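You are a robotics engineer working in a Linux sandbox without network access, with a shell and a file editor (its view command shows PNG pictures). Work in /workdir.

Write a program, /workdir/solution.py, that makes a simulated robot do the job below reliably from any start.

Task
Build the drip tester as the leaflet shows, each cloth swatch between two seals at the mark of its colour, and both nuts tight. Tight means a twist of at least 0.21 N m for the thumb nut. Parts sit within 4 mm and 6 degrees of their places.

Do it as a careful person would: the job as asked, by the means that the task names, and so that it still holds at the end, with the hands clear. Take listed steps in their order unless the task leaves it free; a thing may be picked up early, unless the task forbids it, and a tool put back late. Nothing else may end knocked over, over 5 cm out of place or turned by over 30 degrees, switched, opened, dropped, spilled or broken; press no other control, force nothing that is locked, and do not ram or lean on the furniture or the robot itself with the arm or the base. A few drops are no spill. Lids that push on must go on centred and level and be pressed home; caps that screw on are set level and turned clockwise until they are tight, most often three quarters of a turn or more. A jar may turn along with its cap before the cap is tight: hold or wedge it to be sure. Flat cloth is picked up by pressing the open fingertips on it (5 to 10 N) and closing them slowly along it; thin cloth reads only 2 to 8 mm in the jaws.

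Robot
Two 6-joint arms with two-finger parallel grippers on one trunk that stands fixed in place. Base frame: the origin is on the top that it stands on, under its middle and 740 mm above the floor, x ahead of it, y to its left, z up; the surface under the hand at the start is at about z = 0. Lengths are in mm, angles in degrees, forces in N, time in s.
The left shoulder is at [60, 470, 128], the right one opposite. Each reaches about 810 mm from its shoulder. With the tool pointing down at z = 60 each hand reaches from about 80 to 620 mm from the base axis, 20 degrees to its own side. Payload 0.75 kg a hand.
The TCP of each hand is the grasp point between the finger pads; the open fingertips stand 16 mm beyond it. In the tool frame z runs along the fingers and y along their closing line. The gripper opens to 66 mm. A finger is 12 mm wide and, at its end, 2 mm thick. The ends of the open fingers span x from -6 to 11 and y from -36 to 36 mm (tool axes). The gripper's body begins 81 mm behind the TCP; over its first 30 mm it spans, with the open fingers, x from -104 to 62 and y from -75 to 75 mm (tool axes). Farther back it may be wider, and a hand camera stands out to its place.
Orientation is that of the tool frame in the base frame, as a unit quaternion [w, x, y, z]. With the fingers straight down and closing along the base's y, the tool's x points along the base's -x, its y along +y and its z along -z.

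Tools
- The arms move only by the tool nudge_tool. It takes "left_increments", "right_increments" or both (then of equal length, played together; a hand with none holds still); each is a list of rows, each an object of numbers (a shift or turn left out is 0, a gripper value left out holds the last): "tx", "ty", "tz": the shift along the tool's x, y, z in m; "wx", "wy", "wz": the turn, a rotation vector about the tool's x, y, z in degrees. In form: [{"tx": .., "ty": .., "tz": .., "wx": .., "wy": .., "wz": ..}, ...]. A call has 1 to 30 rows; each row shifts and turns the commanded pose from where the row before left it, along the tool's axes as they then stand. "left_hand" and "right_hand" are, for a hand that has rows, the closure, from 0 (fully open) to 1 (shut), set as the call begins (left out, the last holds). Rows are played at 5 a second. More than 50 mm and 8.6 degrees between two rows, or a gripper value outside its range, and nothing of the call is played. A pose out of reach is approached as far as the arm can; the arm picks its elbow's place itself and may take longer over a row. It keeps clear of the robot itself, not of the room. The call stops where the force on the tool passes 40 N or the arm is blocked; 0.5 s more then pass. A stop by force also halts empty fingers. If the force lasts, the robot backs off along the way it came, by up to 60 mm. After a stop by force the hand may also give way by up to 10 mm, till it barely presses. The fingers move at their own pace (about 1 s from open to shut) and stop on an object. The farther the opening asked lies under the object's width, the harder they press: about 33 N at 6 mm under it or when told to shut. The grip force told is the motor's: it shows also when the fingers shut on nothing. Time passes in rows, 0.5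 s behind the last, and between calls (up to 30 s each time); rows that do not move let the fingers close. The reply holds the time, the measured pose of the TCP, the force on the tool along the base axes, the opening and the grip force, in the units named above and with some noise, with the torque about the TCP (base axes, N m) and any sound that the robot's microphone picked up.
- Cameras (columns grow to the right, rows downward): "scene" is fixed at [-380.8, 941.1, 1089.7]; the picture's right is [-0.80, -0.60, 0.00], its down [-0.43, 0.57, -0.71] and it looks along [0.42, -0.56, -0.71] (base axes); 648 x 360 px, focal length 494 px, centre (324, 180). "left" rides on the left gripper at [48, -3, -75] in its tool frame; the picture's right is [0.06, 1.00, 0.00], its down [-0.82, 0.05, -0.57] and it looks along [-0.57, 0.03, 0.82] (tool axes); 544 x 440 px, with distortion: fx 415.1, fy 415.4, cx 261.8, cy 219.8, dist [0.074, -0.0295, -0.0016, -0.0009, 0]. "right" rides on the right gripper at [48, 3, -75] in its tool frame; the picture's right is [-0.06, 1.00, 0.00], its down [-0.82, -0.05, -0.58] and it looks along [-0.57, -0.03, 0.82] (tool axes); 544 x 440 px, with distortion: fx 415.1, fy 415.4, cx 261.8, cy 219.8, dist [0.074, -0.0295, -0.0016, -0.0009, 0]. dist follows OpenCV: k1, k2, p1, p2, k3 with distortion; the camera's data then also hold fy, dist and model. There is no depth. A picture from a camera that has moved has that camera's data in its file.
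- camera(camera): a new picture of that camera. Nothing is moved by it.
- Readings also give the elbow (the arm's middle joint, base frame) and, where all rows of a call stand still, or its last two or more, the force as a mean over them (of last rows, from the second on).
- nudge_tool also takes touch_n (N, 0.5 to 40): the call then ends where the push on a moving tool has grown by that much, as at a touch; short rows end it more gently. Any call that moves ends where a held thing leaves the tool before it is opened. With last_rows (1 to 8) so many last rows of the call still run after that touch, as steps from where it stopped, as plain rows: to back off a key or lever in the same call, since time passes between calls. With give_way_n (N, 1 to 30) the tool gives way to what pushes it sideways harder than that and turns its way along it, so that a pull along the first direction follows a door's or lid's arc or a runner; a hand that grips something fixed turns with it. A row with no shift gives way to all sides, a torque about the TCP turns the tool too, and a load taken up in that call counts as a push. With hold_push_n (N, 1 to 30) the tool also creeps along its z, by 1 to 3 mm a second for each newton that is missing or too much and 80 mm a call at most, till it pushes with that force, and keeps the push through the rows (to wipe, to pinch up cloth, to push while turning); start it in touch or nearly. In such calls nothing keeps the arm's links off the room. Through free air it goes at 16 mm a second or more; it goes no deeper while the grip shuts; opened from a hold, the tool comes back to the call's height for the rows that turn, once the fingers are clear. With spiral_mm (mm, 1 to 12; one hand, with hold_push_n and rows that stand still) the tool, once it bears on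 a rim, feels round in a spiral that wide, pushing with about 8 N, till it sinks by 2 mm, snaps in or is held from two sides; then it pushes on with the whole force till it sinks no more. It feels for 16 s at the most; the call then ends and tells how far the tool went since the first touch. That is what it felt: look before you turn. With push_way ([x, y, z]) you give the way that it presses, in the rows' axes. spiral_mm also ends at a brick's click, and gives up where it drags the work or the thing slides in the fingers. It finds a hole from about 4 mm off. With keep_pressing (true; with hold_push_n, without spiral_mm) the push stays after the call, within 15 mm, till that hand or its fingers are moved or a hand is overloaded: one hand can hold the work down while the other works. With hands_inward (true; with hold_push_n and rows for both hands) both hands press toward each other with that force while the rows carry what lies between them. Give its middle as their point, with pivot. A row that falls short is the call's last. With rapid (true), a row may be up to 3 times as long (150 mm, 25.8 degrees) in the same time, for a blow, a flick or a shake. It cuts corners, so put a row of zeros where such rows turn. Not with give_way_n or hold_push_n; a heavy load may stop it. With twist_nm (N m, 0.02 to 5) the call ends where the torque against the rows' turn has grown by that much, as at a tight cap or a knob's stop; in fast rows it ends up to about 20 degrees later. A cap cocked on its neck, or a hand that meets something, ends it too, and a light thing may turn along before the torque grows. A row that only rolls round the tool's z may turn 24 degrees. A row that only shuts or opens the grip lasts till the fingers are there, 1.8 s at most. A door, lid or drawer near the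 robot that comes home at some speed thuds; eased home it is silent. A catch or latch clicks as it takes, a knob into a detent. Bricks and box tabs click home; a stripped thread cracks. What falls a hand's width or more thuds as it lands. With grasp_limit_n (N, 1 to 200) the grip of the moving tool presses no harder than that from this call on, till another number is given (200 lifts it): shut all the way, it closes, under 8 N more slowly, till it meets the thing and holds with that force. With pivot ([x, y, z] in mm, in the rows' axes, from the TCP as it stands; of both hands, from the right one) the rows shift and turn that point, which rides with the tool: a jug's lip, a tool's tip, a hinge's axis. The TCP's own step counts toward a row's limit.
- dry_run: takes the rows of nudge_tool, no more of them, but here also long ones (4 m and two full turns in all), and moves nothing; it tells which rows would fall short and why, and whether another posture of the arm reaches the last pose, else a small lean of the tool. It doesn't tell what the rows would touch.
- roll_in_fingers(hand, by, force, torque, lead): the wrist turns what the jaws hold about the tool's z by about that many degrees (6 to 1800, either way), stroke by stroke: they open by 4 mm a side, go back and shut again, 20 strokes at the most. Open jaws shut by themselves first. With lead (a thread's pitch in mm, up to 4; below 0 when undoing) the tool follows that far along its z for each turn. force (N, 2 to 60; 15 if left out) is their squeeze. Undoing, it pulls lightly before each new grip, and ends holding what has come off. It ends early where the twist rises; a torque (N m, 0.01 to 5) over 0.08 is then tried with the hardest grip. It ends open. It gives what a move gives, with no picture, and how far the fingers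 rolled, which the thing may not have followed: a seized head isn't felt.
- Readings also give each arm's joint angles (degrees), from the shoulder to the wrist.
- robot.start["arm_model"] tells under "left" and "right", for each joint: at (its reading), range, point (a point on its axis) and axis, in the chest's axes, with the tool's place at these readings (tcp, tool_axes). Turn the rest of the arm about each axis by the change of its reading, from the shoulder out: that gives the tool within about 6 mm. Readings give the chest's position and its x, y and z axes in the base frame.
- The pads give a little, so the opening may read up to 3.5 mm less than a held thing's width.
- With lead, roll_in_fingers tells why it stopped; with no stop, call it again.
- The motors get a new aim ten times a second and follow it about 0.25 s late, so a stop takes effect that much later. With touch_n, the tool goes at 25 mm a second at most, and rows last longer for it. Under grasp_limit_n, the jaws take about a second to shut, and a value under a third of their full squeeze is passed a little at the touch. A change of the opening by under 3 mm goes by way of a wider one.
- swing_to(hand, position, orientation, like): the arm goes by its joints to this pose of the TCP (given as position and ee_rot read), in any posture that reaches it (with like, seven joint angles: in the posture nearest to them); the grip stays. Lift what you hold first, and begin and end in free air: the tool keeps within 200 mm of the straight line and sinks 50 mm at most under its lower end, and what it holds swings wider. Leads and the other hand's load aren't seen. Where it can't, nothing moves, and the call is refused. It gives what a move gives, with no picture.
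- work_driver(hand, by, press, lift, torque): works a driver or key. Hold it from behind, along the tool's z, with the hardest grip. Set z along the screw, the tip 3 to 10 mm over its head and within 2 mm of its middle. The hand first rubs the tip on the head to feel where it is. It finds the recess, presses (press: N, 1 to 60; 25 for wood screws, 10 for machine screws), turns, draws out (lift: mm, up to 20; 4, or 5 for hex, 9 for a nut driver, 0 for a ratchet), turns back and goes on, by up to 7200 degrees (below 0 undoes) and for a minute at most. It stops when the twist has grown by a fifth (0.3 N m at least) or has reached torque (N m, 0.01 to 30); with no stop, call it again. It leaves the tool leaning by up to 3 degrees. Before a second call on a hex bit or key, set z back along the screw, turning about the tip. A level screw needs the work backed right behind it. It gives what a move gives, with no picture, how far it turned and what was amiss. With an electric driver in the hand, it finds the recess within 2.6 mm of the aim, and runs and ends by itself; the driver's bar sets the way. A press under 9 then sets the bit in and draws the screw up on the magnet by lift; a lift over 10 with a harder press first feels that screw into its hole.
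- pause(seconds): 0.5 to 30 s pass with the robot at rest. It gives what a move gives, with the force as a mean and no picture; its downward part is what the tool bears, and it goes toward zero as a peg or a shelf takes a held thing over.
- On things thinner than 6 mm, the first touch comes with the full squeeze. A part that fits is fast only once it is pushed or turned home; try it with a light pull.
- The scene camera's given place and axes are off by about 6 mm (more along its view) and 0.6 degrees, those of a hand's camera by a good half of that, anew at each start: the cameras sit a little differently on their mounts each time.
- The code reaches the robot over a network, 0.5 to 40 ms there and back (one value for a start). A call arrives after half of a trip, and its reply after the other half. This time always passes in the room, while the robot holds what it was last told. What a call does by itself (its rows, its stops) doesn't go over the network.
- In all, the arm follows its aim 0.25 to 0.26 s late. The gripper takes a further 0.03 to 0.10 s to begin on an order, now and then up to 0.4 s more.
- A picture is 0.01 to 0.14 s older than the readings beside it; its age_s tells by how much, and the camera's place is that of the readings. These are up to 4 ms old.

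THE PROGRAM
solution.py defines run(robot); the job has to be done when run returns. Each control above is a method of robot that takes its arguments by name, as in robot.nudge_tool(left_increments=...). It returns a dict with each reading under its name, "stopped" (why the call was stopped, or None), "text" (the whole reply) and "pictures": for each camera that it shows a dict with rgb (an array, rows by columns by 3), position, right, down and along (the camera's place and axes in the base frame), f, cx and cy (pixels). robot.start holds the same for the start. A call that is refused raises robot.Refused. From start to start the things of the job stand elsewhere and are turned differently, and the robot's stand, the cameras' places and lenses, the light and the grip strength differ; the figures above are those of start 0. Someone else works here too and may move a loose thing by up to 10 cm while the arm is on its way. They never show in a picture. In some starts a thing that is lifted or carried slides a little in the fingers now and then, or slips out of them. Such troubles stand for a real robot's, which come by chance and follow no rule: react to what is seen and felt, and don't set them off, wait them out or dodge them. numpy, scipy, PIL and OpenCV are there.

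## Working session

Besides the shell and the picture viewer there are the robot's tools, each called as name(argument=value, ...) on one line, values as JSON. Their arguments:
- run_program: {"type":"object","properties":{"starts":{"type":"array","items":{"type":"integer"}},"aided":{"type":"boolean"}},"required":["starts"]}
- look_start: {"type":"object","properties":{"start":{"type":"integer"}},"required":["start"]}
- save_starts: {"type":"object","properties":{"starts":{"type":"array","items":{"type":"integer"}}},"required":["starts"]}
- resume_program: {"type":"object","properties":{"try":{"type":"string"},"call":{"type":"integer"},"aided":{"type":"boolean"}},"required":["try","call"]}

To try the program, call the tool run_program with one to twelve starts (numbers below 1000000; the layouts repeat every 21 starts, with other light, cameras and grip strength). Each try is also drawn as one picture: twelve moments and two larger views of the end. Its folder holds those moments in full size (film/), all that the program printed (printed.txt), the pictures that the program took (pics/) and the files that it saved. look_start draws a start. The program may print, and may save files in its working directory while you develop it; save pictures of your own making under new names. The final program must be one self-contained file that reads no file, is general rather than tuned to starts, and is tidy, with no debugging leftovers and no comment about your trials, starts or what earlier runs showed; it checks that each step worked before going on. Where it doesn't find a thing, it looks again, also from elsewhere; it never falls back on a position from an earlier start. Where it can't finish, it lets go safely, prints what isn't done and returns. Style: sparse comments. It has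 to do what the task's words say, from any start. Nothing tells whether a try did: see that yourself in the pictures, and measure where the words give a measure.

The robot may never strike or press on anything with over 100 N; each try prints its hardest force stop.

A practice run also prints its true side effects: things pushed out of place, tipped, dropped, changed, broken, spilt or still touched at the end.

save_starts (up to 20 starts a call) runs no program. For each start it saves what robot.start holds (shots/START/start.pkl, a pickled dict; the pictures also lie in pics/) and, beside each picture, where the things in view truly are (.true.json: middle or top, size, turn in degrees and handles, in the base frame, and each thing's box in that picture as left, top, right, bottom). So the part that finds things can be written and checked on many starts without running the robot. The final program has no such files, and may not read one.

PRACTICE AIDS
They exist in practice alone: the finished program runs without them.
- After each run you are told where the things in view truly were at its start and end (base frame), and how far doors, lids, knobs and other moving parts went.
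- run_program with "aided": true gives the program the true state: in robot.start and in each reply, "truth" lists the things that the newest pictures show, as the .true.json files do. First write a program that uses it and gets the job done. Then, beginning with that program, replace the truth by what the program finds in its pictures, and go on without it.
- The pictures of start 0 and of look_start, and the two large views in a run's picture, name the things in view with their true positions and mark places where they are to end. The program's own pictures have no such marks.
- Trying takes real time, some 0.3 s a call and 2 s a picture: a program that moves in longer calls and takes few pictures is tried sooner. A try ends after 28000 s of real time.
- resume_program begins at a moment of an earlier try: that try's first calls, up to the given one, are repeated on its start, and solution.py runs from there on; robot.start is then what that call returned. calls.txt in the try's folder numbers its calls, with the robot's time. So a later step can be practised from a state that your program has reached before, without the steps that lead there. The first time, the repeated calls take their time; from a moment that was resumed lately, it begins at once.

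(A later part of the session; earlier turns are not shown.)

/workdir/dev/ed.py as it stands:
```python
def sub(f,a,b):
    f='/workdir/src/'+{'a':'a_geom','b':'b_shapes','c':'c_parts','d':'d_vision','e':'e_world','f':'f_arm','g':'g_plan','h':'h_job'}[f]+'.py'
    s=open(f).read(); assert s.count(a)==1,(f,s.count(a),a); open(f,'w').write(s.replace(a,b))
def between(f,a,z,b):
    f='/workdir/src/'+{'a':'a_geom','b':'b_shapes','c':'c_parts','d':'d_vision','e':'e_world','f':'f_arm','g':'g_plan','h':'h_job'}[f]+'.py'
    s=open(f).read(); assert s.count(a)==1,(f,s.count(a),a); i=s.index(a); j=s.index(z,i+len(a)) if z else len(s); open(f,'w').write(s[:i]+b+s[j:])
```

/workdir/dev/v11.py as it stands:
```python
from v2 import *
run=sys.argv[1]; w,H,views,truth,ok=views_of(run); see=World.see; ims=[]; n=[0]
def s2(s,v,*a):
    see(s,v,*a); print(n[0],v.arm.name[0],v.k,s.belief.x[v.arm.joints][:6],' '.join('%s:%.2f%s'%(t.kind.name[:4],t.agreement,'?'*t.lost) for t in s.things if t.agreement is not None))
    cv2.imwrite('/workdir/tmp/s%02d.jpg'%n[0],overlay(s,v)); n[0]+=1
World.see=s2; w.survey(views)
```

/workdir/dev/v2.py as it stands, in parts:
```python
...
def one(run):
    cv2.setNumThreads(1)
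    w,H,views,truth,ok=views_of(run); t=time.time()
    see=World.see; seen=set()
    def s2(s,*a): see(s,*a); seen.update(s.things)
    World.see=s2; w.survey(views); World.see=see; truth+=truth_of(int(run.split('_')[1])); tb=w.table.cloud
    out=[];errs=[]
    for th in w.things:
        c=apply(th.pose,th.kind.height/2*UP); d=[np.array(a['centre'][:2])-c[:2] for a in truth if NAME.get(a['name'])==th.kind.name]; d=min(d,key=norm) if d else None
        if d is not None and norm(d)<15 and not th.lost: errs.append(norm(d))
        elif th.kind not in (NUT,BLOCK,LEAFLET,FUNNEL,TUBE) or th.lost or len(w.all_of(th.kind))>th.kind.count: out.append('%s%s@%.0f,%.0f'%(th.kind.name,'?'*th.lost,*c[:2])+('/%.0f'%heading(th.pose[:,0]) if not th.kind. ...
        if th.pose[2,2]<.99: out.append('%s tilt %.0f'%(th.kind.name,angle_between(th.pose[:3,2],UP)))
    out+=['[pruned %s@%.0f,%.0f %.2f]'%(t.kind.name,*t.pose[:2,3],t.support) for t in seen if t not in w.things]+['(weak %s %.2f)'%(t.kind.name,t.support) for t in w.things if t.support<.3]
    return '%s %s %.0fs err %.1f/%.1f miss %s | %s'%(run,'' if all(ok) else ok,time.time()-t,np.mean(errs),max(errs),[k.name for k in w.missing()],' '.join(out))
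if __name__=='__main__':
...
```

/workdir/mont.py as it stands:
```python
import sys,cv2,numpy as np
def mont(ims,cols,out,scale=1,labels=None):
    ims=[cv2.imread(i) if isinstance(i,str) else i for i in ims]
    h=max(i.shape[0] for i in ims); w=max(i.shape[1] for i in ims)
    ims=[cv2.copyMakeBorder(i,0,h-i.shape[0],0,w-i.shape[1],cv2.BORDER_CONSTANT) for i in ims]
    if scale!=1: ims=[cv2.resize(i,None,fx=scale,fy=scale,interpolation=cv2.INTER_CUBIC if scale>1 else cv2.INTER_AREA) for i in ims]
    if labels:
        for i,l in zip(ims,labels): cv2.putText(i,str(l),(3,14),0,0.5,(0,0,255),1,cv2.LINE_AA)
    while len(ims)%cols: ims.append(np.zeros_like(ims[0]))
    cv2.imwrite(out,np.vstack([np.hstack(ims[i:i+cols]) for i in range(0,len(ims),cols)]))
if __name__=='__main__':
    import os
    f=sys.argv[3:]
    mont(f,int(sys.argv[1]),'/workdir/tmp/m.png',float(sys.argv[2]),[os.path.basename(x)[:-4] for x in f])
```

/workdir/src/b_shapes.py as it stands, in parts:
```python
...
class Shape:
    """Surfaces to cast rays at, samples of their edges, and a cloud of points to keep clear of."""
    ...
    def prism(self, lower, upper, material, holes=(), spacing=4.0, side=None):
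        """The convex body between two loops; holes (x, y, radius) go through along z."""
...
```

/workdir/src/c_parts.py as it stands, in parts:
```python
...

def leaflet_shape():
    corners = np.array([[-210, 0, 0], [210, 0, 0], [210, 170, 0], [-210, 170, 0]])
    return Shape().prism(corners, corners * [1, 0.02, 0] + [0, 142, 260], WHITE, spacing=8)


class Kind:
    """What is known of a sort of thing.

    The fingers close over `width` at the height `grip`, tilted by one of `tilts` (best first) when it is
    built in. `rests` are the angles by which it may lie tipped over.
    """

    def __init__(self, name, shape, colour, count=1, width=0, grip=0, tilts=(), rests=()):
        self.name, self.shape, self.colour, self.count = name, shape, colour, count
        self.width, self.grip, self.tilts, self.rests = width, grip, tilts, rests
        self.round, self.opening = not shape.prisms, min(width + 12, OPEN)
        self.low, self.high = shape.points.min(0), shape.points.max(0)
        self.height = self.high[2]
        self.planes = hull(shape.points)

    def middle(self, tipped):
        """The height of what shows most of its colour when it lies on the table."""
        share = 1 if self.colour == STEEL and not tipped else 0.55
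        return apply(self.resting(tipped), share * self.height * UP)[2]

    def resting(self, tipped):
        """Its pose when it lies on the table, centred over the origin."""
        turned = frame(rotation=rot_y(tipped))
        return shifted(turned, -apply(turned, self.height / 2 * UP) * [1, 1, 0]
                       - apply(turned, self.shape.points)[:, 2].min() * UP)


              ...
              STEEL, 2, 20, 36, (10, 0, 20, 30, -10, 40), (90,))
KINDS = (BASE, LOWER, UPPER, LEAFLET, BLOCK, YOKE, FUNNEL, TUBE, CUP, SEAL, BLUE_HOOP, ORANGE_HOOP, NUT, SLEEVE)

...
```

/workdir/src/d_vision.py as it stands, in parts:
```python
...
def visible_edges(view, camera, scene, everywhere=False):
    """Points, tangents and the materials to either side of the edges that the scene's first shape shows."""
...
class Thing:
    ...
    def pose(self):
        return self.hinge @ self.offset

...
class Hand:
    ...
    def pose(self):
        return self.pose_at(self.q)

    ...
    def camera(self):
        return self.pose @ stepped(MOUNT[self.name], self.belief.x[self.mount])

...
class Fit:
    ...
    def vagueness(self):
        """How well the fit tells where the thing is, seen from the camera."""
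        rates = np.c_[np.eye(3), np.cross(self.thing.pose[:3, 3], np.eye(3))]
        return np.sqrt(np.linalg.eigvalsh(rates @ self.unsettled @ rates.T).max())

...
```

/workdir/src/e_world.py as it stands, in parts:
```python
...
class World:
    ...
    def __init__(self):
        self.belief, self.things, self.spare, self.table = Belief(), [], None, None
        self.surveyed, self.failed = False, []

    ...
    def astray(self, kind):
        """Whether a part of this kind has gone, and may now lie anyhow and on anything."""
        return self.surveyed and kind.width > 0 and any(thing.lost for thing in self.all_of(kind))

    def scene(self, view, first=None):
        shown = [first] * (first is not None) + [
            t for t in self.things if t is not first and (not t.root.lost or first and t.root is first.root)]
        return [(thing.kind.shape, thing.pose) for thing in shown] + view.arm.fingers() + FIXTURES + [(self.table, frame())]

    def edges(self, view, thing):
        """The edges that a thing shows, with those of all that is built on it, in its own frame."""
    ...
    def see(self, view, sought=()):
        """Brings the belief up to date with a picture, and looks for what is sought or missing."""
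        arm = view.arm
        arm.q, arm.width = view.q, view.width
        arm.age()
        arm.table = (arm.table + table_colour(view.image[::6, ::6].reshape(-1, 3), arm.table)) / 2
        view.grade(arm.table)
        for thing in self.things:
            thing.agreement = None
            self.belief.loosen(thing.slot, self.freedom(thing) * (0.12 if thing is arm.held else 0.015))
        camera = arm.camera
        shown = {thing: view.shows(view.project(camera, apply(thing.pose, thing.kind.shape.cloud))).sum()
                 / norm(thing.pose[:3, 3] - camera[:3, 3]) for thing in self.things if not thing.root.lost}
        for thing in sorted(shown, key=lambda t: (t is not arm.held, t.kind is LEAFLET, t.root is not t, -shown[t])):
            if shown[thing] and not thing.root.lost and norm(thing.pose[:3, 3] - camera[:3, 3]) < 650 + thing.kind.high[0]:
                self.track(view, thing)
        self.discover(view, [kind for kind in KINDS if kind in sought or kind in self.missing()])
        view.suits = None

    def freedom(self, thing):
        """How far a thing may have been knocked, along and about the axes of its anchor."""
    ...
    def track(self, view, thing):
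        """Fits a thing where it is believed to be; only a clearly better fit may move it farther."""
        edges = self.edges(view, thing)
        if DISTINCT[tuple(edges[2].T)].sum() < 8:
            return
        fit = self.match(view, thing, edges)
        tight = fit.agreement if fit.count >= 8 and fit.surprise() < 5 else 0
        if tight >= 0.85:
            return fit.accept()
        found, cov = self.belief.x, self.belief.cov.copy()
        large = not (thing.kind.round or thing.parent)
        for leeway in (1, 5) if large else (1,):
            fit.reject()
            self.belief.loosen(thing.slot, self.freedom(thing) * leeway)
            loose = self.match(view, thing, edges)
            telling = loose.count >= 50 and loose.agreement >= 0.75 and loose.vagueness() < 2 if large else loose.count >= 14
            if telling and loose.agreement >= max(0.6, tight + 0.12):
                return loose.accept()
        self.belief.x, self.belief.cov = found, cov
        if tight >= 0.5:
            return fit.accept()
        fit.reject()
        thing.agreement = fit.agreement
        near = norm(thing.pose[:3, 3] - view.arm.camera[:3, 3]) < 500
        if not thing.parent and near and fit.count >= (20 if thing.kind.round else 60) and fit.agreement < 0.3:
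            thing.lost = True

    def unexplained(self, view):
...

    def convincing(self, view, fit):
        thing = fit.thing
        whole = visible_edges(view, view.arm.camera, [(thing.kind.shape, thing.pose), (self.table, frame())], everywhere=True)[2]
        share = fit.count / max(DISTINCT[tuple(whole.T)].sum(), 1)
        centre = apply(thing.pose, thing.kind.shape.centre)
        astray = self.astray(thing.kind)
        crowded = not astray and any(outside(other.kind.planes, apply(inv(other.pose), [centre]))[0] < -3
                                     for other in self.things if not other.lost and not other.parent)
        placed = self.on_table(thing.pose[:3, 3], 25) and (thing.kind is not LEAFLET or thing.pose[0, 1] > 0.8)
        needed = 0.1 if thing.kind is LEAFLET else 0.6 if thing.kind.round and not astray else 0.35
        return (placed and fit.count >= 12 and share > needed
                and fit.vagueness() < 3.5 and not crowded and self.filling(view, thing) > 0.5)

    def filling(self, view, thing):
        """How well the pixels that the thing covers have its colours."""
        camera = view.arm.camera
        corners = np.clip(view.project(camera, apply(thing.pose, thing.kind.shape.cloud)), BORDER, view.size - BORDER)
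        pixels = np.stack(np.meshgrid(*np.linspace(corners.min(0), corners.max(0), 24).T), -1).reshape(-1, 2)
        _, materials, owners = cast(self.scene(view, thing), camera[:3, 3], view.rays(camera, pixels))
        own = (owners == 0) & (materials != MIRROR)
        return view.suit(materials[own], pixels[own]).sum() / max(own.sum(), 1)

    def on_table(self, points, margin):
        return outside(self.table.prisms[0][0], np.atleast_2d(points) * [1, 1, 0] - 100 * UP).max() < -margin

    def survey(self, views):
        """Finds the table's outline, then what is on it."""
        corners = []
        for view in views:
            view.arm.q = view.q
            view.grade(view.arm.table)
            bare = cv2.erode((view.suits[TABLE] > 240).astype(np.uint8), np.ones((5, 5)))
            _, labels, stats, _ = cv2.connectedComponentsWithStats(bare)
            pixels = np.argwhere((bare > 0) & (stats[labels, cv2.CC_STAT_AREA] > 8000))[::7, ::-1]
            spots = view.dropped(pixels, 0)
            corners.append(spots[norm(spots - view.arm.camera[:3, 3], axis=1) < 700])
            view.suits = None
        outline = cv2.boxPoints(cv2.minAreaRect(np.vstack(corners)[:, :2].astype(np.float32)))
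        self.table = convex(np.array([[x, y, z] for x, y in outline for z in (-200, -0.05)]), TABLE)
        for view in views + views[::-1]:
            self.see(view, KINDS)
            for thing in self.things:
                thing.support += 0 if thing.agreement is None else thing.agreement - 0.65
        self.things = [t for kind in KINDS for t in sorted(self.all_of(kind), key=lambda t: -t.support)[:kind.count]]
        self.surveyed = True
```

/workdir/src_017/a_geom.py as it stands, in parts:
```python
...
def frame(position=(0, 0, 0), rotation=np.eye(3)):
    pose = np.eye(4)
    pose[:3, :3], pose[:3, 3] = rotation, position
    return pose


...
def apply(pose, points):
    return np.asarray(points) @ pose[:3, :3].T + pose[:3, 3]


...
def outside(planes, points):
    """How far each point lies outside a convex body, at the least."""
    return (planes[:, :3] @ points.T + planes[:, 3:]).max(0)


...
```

View /workdir/tmp/m.png

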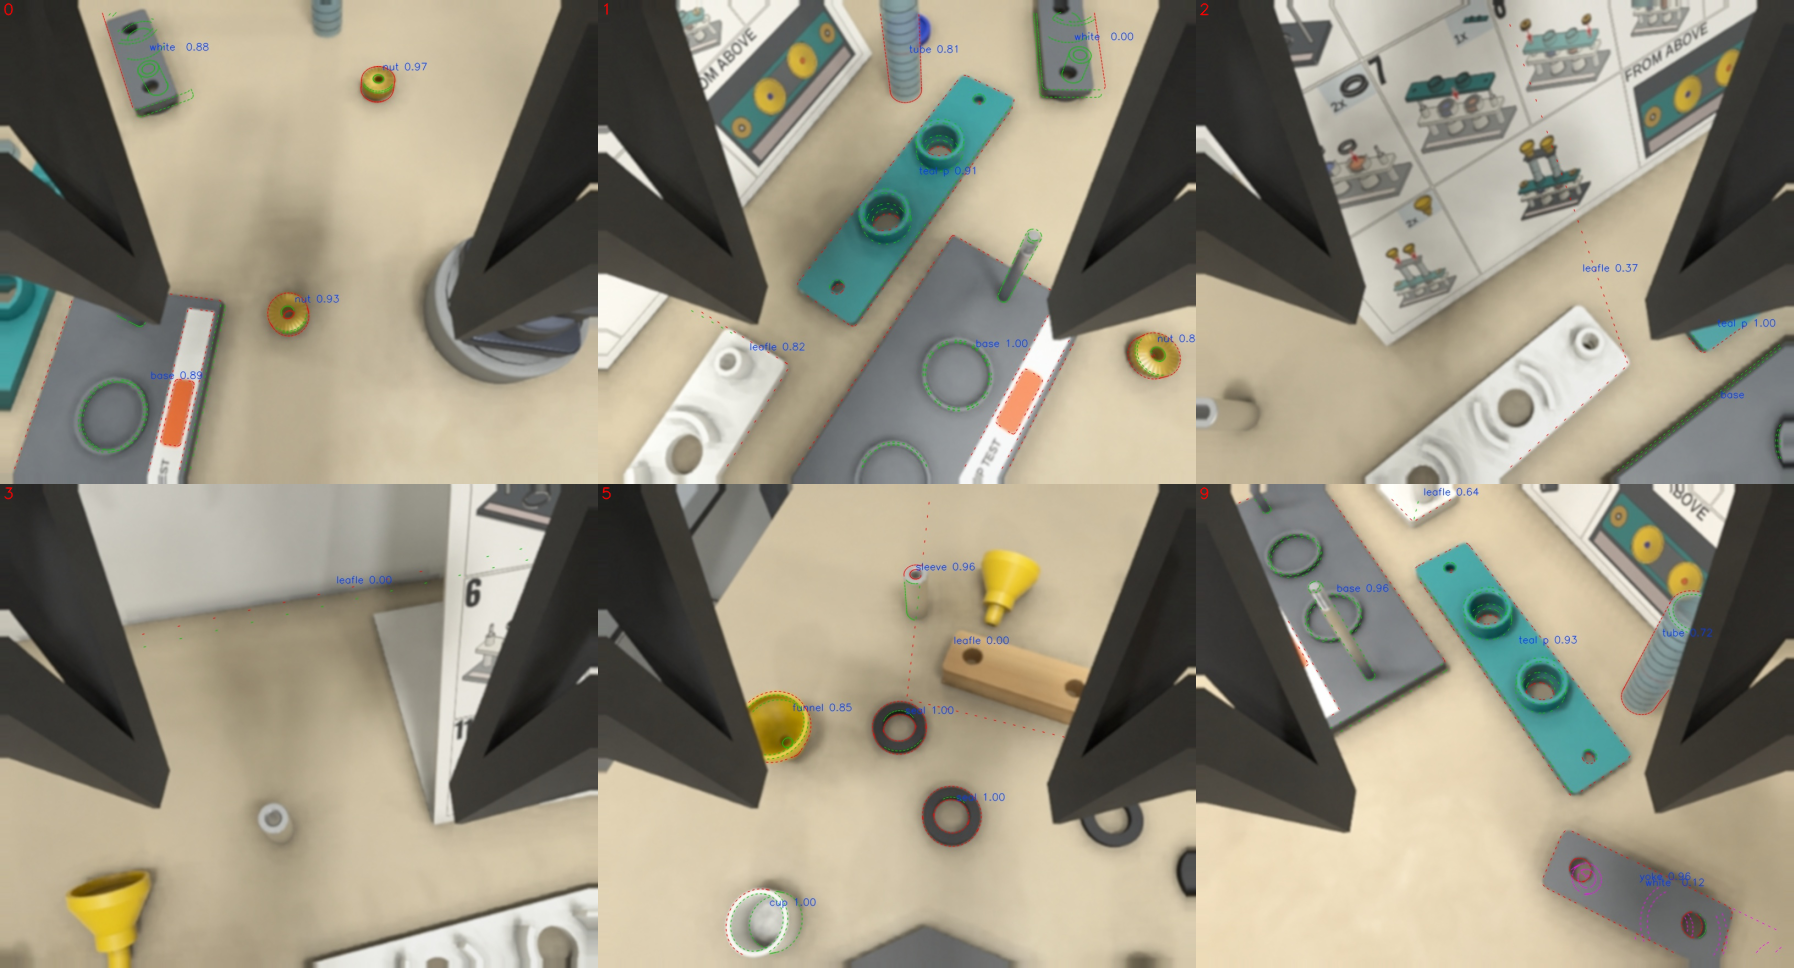

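```bash
cd /workdir/dev; python - <<'E'
from ed import *
sub('e','''        near = norm(thing.pose[:3, 3] - view.arm.camera[:3, 3]) < 500
        if not thing.parent and near and fit.count >= (20 if thing.kind.round else 60) and fit.agreement < 0.3:
            thing.lost = True
''','''        near = np.median(norm(apply(thing.pose, edges[0]) - view.arm.camera[:3, 3], axis=1)) < 500
        if not thing.parent and near and fit.agreement < 0.3:
            thing.lost = fit.count >= (60 if large else 20) or fit.count >= 14 and self.filling(view, thing) < 0.25
''')
between('e','    def convincing(self, view, fit):','    def filling','''    def convincing(self, view, fit):
        thing, kind = fit.thing, fit.thing.kind
        scenes = self.scene(view, thing), [(kind.shape, thing.pose), (self.table, frame())]
        seen, whole = (len(visible_edges(view, view.arm.camera, scene, scene is scenes[1])[0]) for scene in scenes)
        needed = 0.1 if kind is LEAFLET else 0.6 if kind.round and not self.astray(kind) else 0.35
        centre = apply(thing.pose, kind.shape.centre)
        crowded = not self.astray(kind) and any(outside(other.kind.planes, apply(inv(other.pose), [centre]))[0] < -3
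                                                for other in self.things if not other.lost and not other.parent)
        placed = self.on_table(thing.pose[:3, 3], 25) and (kind is not LEAFLET or thing.pose[0, 1] > 0.8)
        return (placed and not crowded and fit.count >= 12 and seen > (needed + self.wariness) * whole
                and fit.vagueness() < 3.5 and self.filling(view, thing) > 0.5 + self.wariness)

''')
sub('e','self.surveyed, self.failed = False, []','self.surveyed, self.wariness, self.failed = False, 0.0, []')
between('e','        for view in views + views[::-1]:','        self.things = [t for kind','''        for self.wariness, order in ((0.2, 1), (0.1, -1), (0.0, 1)):
            for view in views[::order]:
                self.see(view, KINDS)
                for thing in self.things:
                    thing.support += 0 if thing.agreement is None else thing.agreement - 0.65
                self.things = [thing for thing in self.things if thing.support > -1.5]
''')
sub('c','KINDS = (BASE, LOWER, UPPER, LEAFLET, BLOCK, YOKE,','KINDS = (BASE, YOKE, LOWER, UPPER, LEAFLET, BLOCK,')
E
cd ..; sed -i "s/    return '%s %s %.0fs/    out+=['L%.0f,%.0f,%.0f %.1f'%(*t.pose[:2,3],heading(t.pose[:,0]),t.support) for t in w.all_of(LEAFLET)]\n    return '%s %s %.0fs/" dev/v2.py;  export OMP_NUM_THREADS=1 OPENBLAS_NUM_THREADS=1
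A="8_0 8_1 8_2 8_3 8_4 8_5 8_6 8_7 8_8 8_9 8_10 8_11 17_12 17_13 17_14 17_15 17_16 17_17 17_18 17_19 17_20 17_21 17_22 17_25"
python dev/v2.py $A 2>&1 | cut -c1-260 | tee tmp/new.txt
```

```text
8_0  14s err 7.0/11.4 miss [] | funnel tilt 76 L531,39,-88 1.5
8_1  17s err 6.0/9.1 miss ['tube'] | L486,148,-94 1.2
8_2  15s err 2.1/3.3 miss [] | (weak tube 0.29) L503,-104,-96 0.5
8_3  11s err 3.4/4.4 miss [] | L535,8,-91 3.2
8_4  13s err 4.4/6.2 miss [] | (weak seal 0.18) L528,-87,-94 2.9
8_5  15s err 2.9/5.2 miss [] | (weak wooden block -0.23) L533,58,-89 2.4
8_6  13s err 5.7/8.4 miss [] | funnel tilt 76 L501,-40,-88 1.2
8_7  15s err 4.9/7.5 miss [] | funnel tilt 68 L487,105,-89 2.2
8_8  19s err 1.2/2.5 miss [] | (weak yoke 0.30) L497,97,-85 2.9
8_9  14s err 2.5/6.2 miss [] | L532,-57,-91 1.5
8_10  19s err 3.7/6.1 miss [] | (weak wooden block 0.17) L486,169,-94 0.4
8_11  13s err 3.8/7.5 miss [] | (weak wooden block 0.05) L524,-1,-93 1.2
17_12  13s err 6.1/8.3 miss [] | [pruned sleeve@714,-385 0.06] L530,-115,-93 2.4
17_13  16s err 3.6/7.1 miss ['seal'] | seal@238,532 (weak funnel 0.29) (weak nut 0.13) L535,92,-89 1.5
17_14  14s err 2.3/4.2 miss [] | seal@354,407 sleeve@268,410 [pruned sleeve@711,175 0.09] (weak wooden block -0.00) L486,-45,-90 3.2
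17_15  12s err 1.5/2.4 miss [] | [pruned sleeve@706,-205 -0.73] L538,19,-90 3.4
17_16  14s err 1.7/3.0 miss [] | seal@263,510 L531,-125,-86 1.0
multiprocessing.pool.RemoteTraceback: 
"""
Traceback (most recent call last):
  File "/workdir/dev/v2.py", line 30, in one
    elif th.kind not in (NUT,BLOCK,LEAFLET,FUNNEL,TUBE) or th.lost or len(w.all_of(th.kind))>th.kind.count: out.append('%s%s@%.0f,%.0f'%(th.kind.name,'?'*th.lost,*c[:2])+('/%.0f'%heading(th.pose[:,0]) if not th.kind.round else ''))
                                                                                                                                                      ~~~^~~~~~~~
TypeError: can't multiply sequence by non-int of type 'numpy.bool'
"""

The above exception was the direct cause of the following exception:

Traceback (most recent call last):
  File "/workdir/dev/v2.py", line 37, in <module>
    for s in p.imap(one,sys.argv[1:]): print(s,flush=True)
             ~~~~~~^^^^^^^^^^^^^^^^^^
TypeError: can't multiply sequence by non-int of type 'numpy.bool'
```

```bash
cd /workdir/dev; python - <<'E'
from ed import *
sub('e',"thing.lost = fit.count >= (60 if large else 20) or fit.count >= 14 and self.filling(view, thing) < 0.25",
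"thing.lost = bool(fit.count >= (60 if large else 20) or fit.count >= 14 and self.filling(view, thing) < 0.25)")
E
cd ..; export OMP_NUM_THREADS=1 OPENBLAS_NUM_THREADS=1
A="17_17 17_18 17_19 17_20 17_21 17_22 17_25"
python dev/v2.py $A 2>&1 | cut -c1-260; python dev/v11.py 8_2 | cut -c1-220 | grep -E "leaf|tube" | head -30
```

```text
17_17  14s err 3.2/5.7 miss ['tube', 'nut'] | cup@135,615 orange hoop@272,-355 nut?@287,-239 L515,25,-85 1.4
17_18  13s err 4.6/6.9 miss ['nut'] | orange hoop@361,-584 L481,-108,-90 2.5
17_19  16s err 2.5/3.6 miss ['nut'] | funnel tilt 69 seal@240,489 sleeve@287,572 L481,104,-91 1.4
17_20  19s err 2.2/6.2 miss [] | (weak yoke -0.22) (weak leaflet -0.74) L503,-146,-83 -0.7
17_21  13s err 6.9/11.6 miss [] | funnel tilt 76 L532,38,-88 0.9
17_22  15s err 5.8/9.0 miss [] | cup@121,38 [pruned sleeve@708,348 0.00] (weak seal 0.28) L486,147,-94 2.3
17_25  13s err 4.3/6.3 miss [] | cup@528,358 [pruned sleeve@715,-276 0.41] (weak seal 0.15) L529,-88,-94 2.7
0 l 6 [ 0.07  0.04  0.05 -1.28  0.13  0.39] base:0.90 tube:0.83 cup:1.00 oran:1.00
8 r 23 [-1.13 -0.71  0.43  4.09  1.04 -0.4 ] base:0.92 tube:0.85 cup:1.00 seal:1.00 funn:0.93 seal:1.00
9 r 25 [-1.57 -0.48  0.23  3.98  0.96 -1.05] base:0.92 tube:0.96 oran:1.00 whit:0.93 teal:0.84 seal:0.99 seal:1.00
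15 r 37 [-1.4  -0.88  0.08  3.91  0.8  -0.77] base:0.80 tube:1.00 oran:0.98 teal:0.97 yoke:0.79 blue:1.00
16 r 37 [-1.36 -0.94  0.07  3.86  0.82 -0.74] base:0.79 tube:0.98 oran:0.98 teal:0.97 yoke:0.75 blue:1.00
21 r 27 [-1.38 -0.85  0.06  3.88  0.73 -0.75] base:0.95 oran:0.81 teal:0.94 leaf:0.97
22 r 25 [-1.41 -0.78  0.06  3.91  0.78 -0.8 ] base:0.92 tube:0.97 oran:1.00 whit:0.90 teal:0.87 seal:1.00 seal:1.00 blue:0.96 leaf:0.96
23 r 23 [-1.36 -0.78  0.05  3.93  0.77 -0.73] base:0.96 tube:0.84 cup:1.00 seal:1.00 funn:0.89 seal:1.00 blue:1.00
29 l 10 [-0.16  0.19 -0.15 -0.2   0.59  5.68] whit:0.92 wood:0.67 leaf:0.39
30 l 8 [-0.18  0.21 -0.13 -0.17  0.62  5.66] base:0.96 oran:1.00 whit:1.00 teal:0.93 wood:0.95 seal:1.00 leaf:0.97
31 l 6 [-0.11  0.26 -0.13 -0.17  0.65  5.72] base:0.89 tube:0.96 cup:1.00 oran:1.00 teal:1.00 blue:1.00
32 l 6 [-0.1   0.27 -0.13 -0.17  0.65  5.73] base:0.88 tube:0.96 cup:1.00 oran:1.00 teal:1.00 blue:1.00
33 l 8 [-0.14  0.28 -0.13 -0.15  0.65  5.69] base:0.95 oran:1.00 whit:1.00 teal:0.94 wood:0.94 seal:1.00 leaf:0.97
34 l 10 [-0.15  0.3  -0.14 -0.14  0.64  5.68] whit:0.92 wood:0.65 leaf:0.03
40 r 23 [-1.36 -0.87  0.12  3.81  0.87 -0.75] base:0.94 tube:0.83 cup:1.00 seal:1.00 funn:0.82 seal:1.00 blue:1.00
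41 r 25 [-1.41 -0.86  0.12  3.84  0.86 -0.78] base:0.94 tube:0.97 oran:1.00 whit:0.90 teal:0.86 seal:1.00 seal:1.00 blue:0.96 leaf:1.00
42 r 27 [-1.42 -0.86  0.11  3.84  0.86 -0.79] base:0.92 oran:0.88 teal:0.94 leaf:0.97
43 r 29 [-1.42 -0.83  0.1   3.85  0.86 -0.79] teal:0.84 leaf:0.02
46 r 35 [-1.39 -0.75  0.11  3.82  0.84 -0.75] base:1.00 oran:0.89 teal:1.00 yoke:0.95 nut:0.98 nut:0.91 leaf:0.70 tube:0.94
47 r 37 [-1.41 -0.76  0.07  3.87  0.88 -0.78] base:0.80 tube:0.98 oran:0.94 teal:0.97 yoke:0.90 blue:1.00
```

```bash
cd /workdir; python -c "
from mont import mont
mont(['tmp/s%02d.jpg'%k for k in (33,34,35,42,43,46)],3,'tmp/m.png',0.55,list('012359'))"
```

```text
(no output)
```

View /workdir/tmp/m.png

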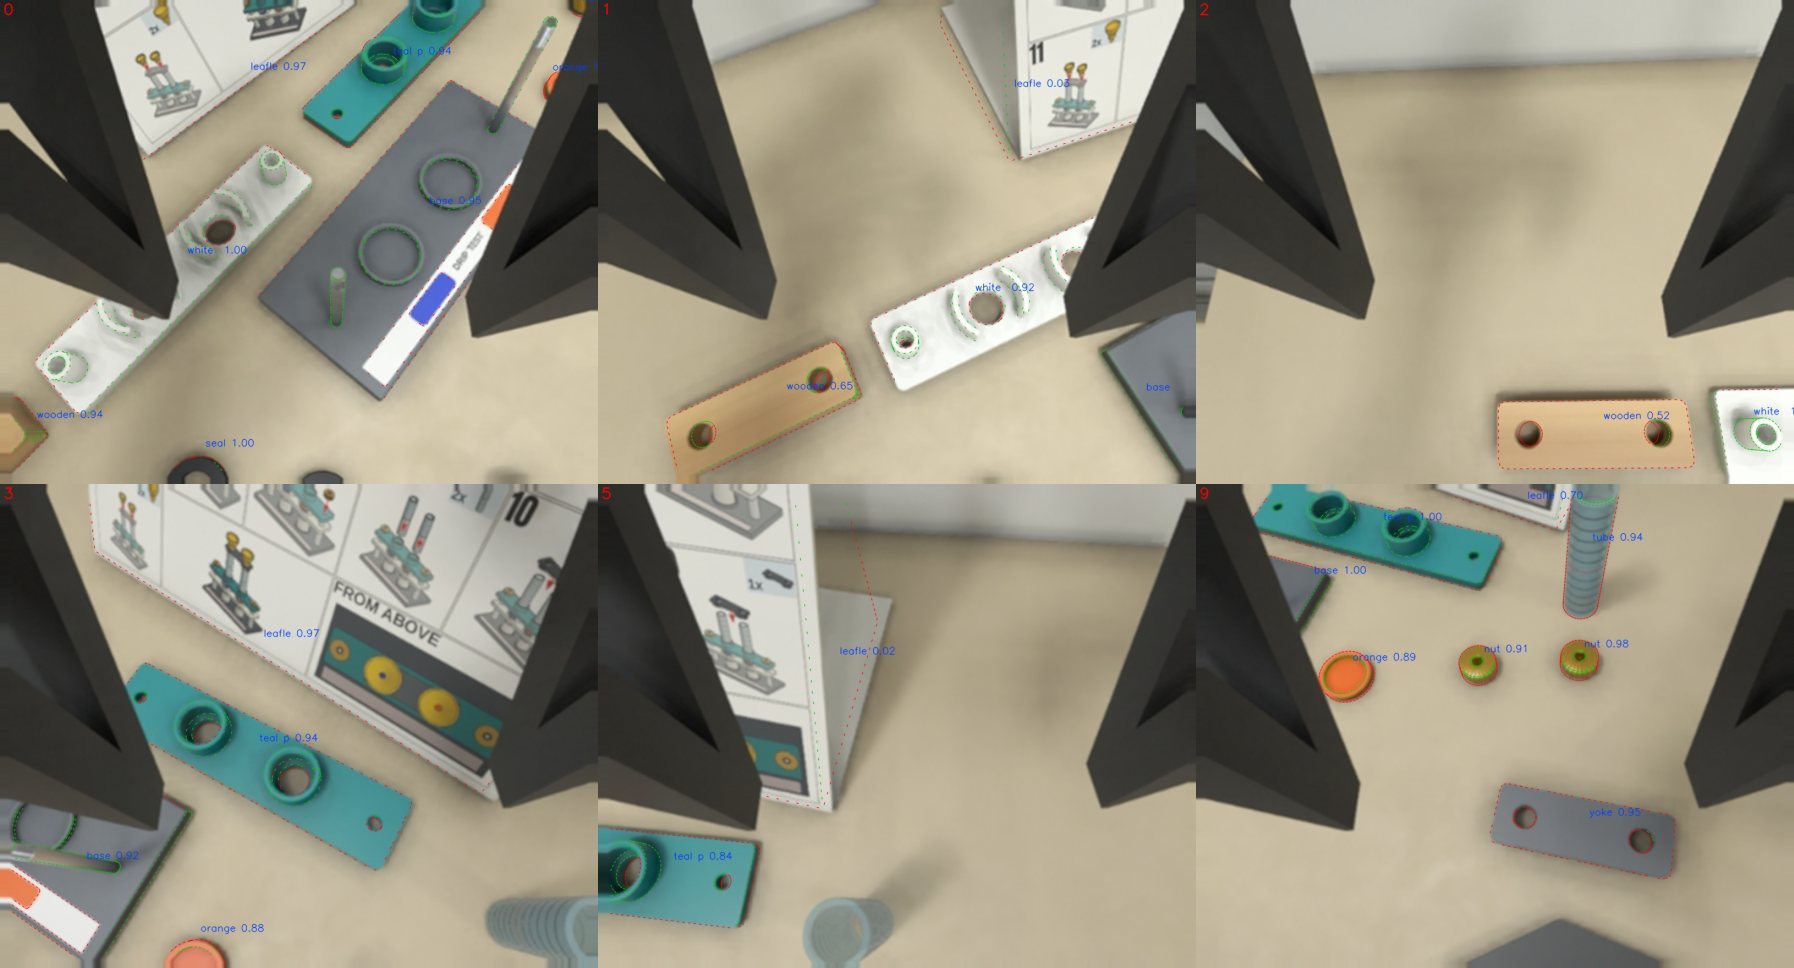

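```bash
cd /workdir/dev; python - <<'E'
from ed import *
between('c','def leaflet_shape():','class Kind','''def leaflet_shape():
    foot = np.array([[-210, 0, 0], [210, 0, 0], [210, 175, 0], [-210, 175, 0]])
    sheet = foot * [1, 0.02, 0]
    return Shape().prism(foot, foot + UP, WHITE, spacing=8).prism(sheet, sheet + [0, 142, 260], WHITE, spacing=8)


''')
sub('e',"self.freedom(thing) * (0.12 if thing is arm.held else 0.015))","self.freedom(thing) * (0.12 if thing is arm.held else 0.015 + 0.4 * (thing.kind is LEAFLET)))")
E
cd ..; export OMP_NUM_THREADS=1 OPENBLAS_NUM_THREADS=1
A="8_0 8_1 8_2 8_3 8_4 8_5 8_6 8_7 8_8 8_9 8_10 8_11 17_12 17_13 17_14 17_15 17_16 17_17 17_18 17_19 17_20 17_21 17_22 17_25"
python dev/v2.py $A 2>&1 | cut -c1-260 | tee tmp/new.txt;  python dev/v11.py 17_17 | cut -c1-220 | grep -E "nut" | head -30
```

```text
8_0  14s err 7.0/11.4 miss [] | funnel tilt 76 L531,39,-88 3.2
8_1  20s err 6.0/9.1 miss ['tube'] | (weak leaflet 0.20) L484,149,-94 0.2
8_2  15s err 2.1/3.3 miss [] | L502,-112,-96 2.6
8_3  12s err 3.3/4.2 miss [] | L535,8,-91 3.5
8_4  13s err 4.4/6.2 miss [] | (weak seal 0.18) L534,-84,-90 2.5
8_5  14s err 2.9/5.2 miss [] | (weak wooden block -0.23) L533,58,-89 3.3
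8_6  13s err 5.7/8.4 miss [] | funnel tilt 76 L507,-40,-84 2.6
8_7  16s err 4.9/7.5 miss [] | funnel tilt 68 L486,106,-89 2.2
8_8  19s err 1.2/2.5 miss [] | (weak yoke 0.30) L496,99,-85 2.2
8_9  14s err 2.5/6.2 miss [] | L536,-54,-87 2.6
8_10  18s err 3.7/6.1 miss [] | (weak wooden block 0.17) L487,174,-94 2.1
8_11  13s err 3.8/7.5 miss [] | (weak wooden block 0.05) L528,-1,-89 2.7
17_12  14s err 6.1/8.3 miss [] | [pruned sleeve@713,-382 0.06] [pruned sleeve@713,-312 0.16] [pruned sleeve@713,-290 0.15] L528,-113,-92 2.9
17_13  16s err 3.6/7.1 miss ['seal'] | seal@238,532 (weak funnel 0.29) (weak nut 0.13) L535,99,-89 2.2
17_14  13s err 2.3/4.2 miss [] | seal@354,407 sleeve@268,410 [pruned sleeve@711,175 0.09] (weak wooden block -0.00) L493,-44,-86 3.3
17_15  12s err 1.5/2.4 miss [] | [pruned cup@680,229 0.15] L537,19,-90 3.7
17_16  15s err 1.7/3.0 miss [] | seal@263,510 L531,-124,-87 0.9
17_17  14s err 3.2/5.7 miss ['tube', 'nut'] | cup@135,615 orange hoop@272,-355 nut?@287,-239 L515,25,-85 3.0
17_18  12s err 4.6/6.9 miss ['nut'] | orange hoop@361,-584 L484,-107,-90 2.3
17_19  19s err 2.5/3.6 miss ['nut'] | funnel tilt 69 seal@240,489 sleeve@287,572 L482,108,-91 0.5
17_20  19s err 2.2/6.2 miss [] | (weak yoke -0.22) L502,-150,-83 2.2
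17_21  15s err 6.9/11.5 miss [] | funnel tilt 76 L531,38,-88 2.6
17_22  20s err 5.8/9.0 miss [] | cup@121,38 [pruned sleeve@708,348 0.05] (weak seal 0.28) L487,148,-94 1.4
17_25  15s err 4.3/6.3 miss [] | cup@528,358 [pruned sleeve@715,-276 -0.24] (weak seal 0.15) L531,-86,-93 2.8
14 r 35 [ 0.99  0.38 -0.19 -1.78 -0.59 -3.45] base:1.00 teal:1.00 yoke:0.62 oran:1.00 nut:0.98
17 r 35 [ 1.    0.43 -0.2  -1.76 -0.63 -3.48] base:1.00 teal:1.00 yoke:0.59 oran:1.00 nut:0.98
18 r 33 [ 1.    0.5  -0.24 -1.75 -0.59 -3.46] oran:0.93 nut:0.85
30 l 8 [-0.67 -0.01 -0.16  0.27  1.76 -1.28] base:0.95 whit:1.00 teal:0.84 seal:0.98 leaf:0.95 seal:0.87 nut:0.91
31 l 6 [-0.63  0.01 -0.18  0.27  1.74 -1.26] base:0.87 blue:1.00 seal:1.00 nut:1.00
32 l 6 [-0.64  0.01 -0.18  0.27  1.74 -1.27] base:0.88 blue:1.00 seal:1.00 nut:1.00
33 l 8 [-0.64 -0.01 -0.18  0.28  1.74 -1.26] base:0.95 whit:1.00 teal:0.84 seal:0.97 leaf:1.00 seal:0.87 nut:0.91
45 r 33 [ 1.02  0.56 -0.21 -1.77 -0.54 -3.44] oran:0.93 nut:0.85
46 r 35 [ 1.02  0.61 -0.22 -1.77 -0.54 -3.45] base:1.00 teal:1.00 yoke:0.64 oran:1.00 nut:0.98 nut:0.62
47 r 37 [ 1.01  0.59 -0.21 -1.74 -0.58 -3.45] base:0.83 blue:1.00 teal:1.00 oran:1.00 nut:0.00?
```

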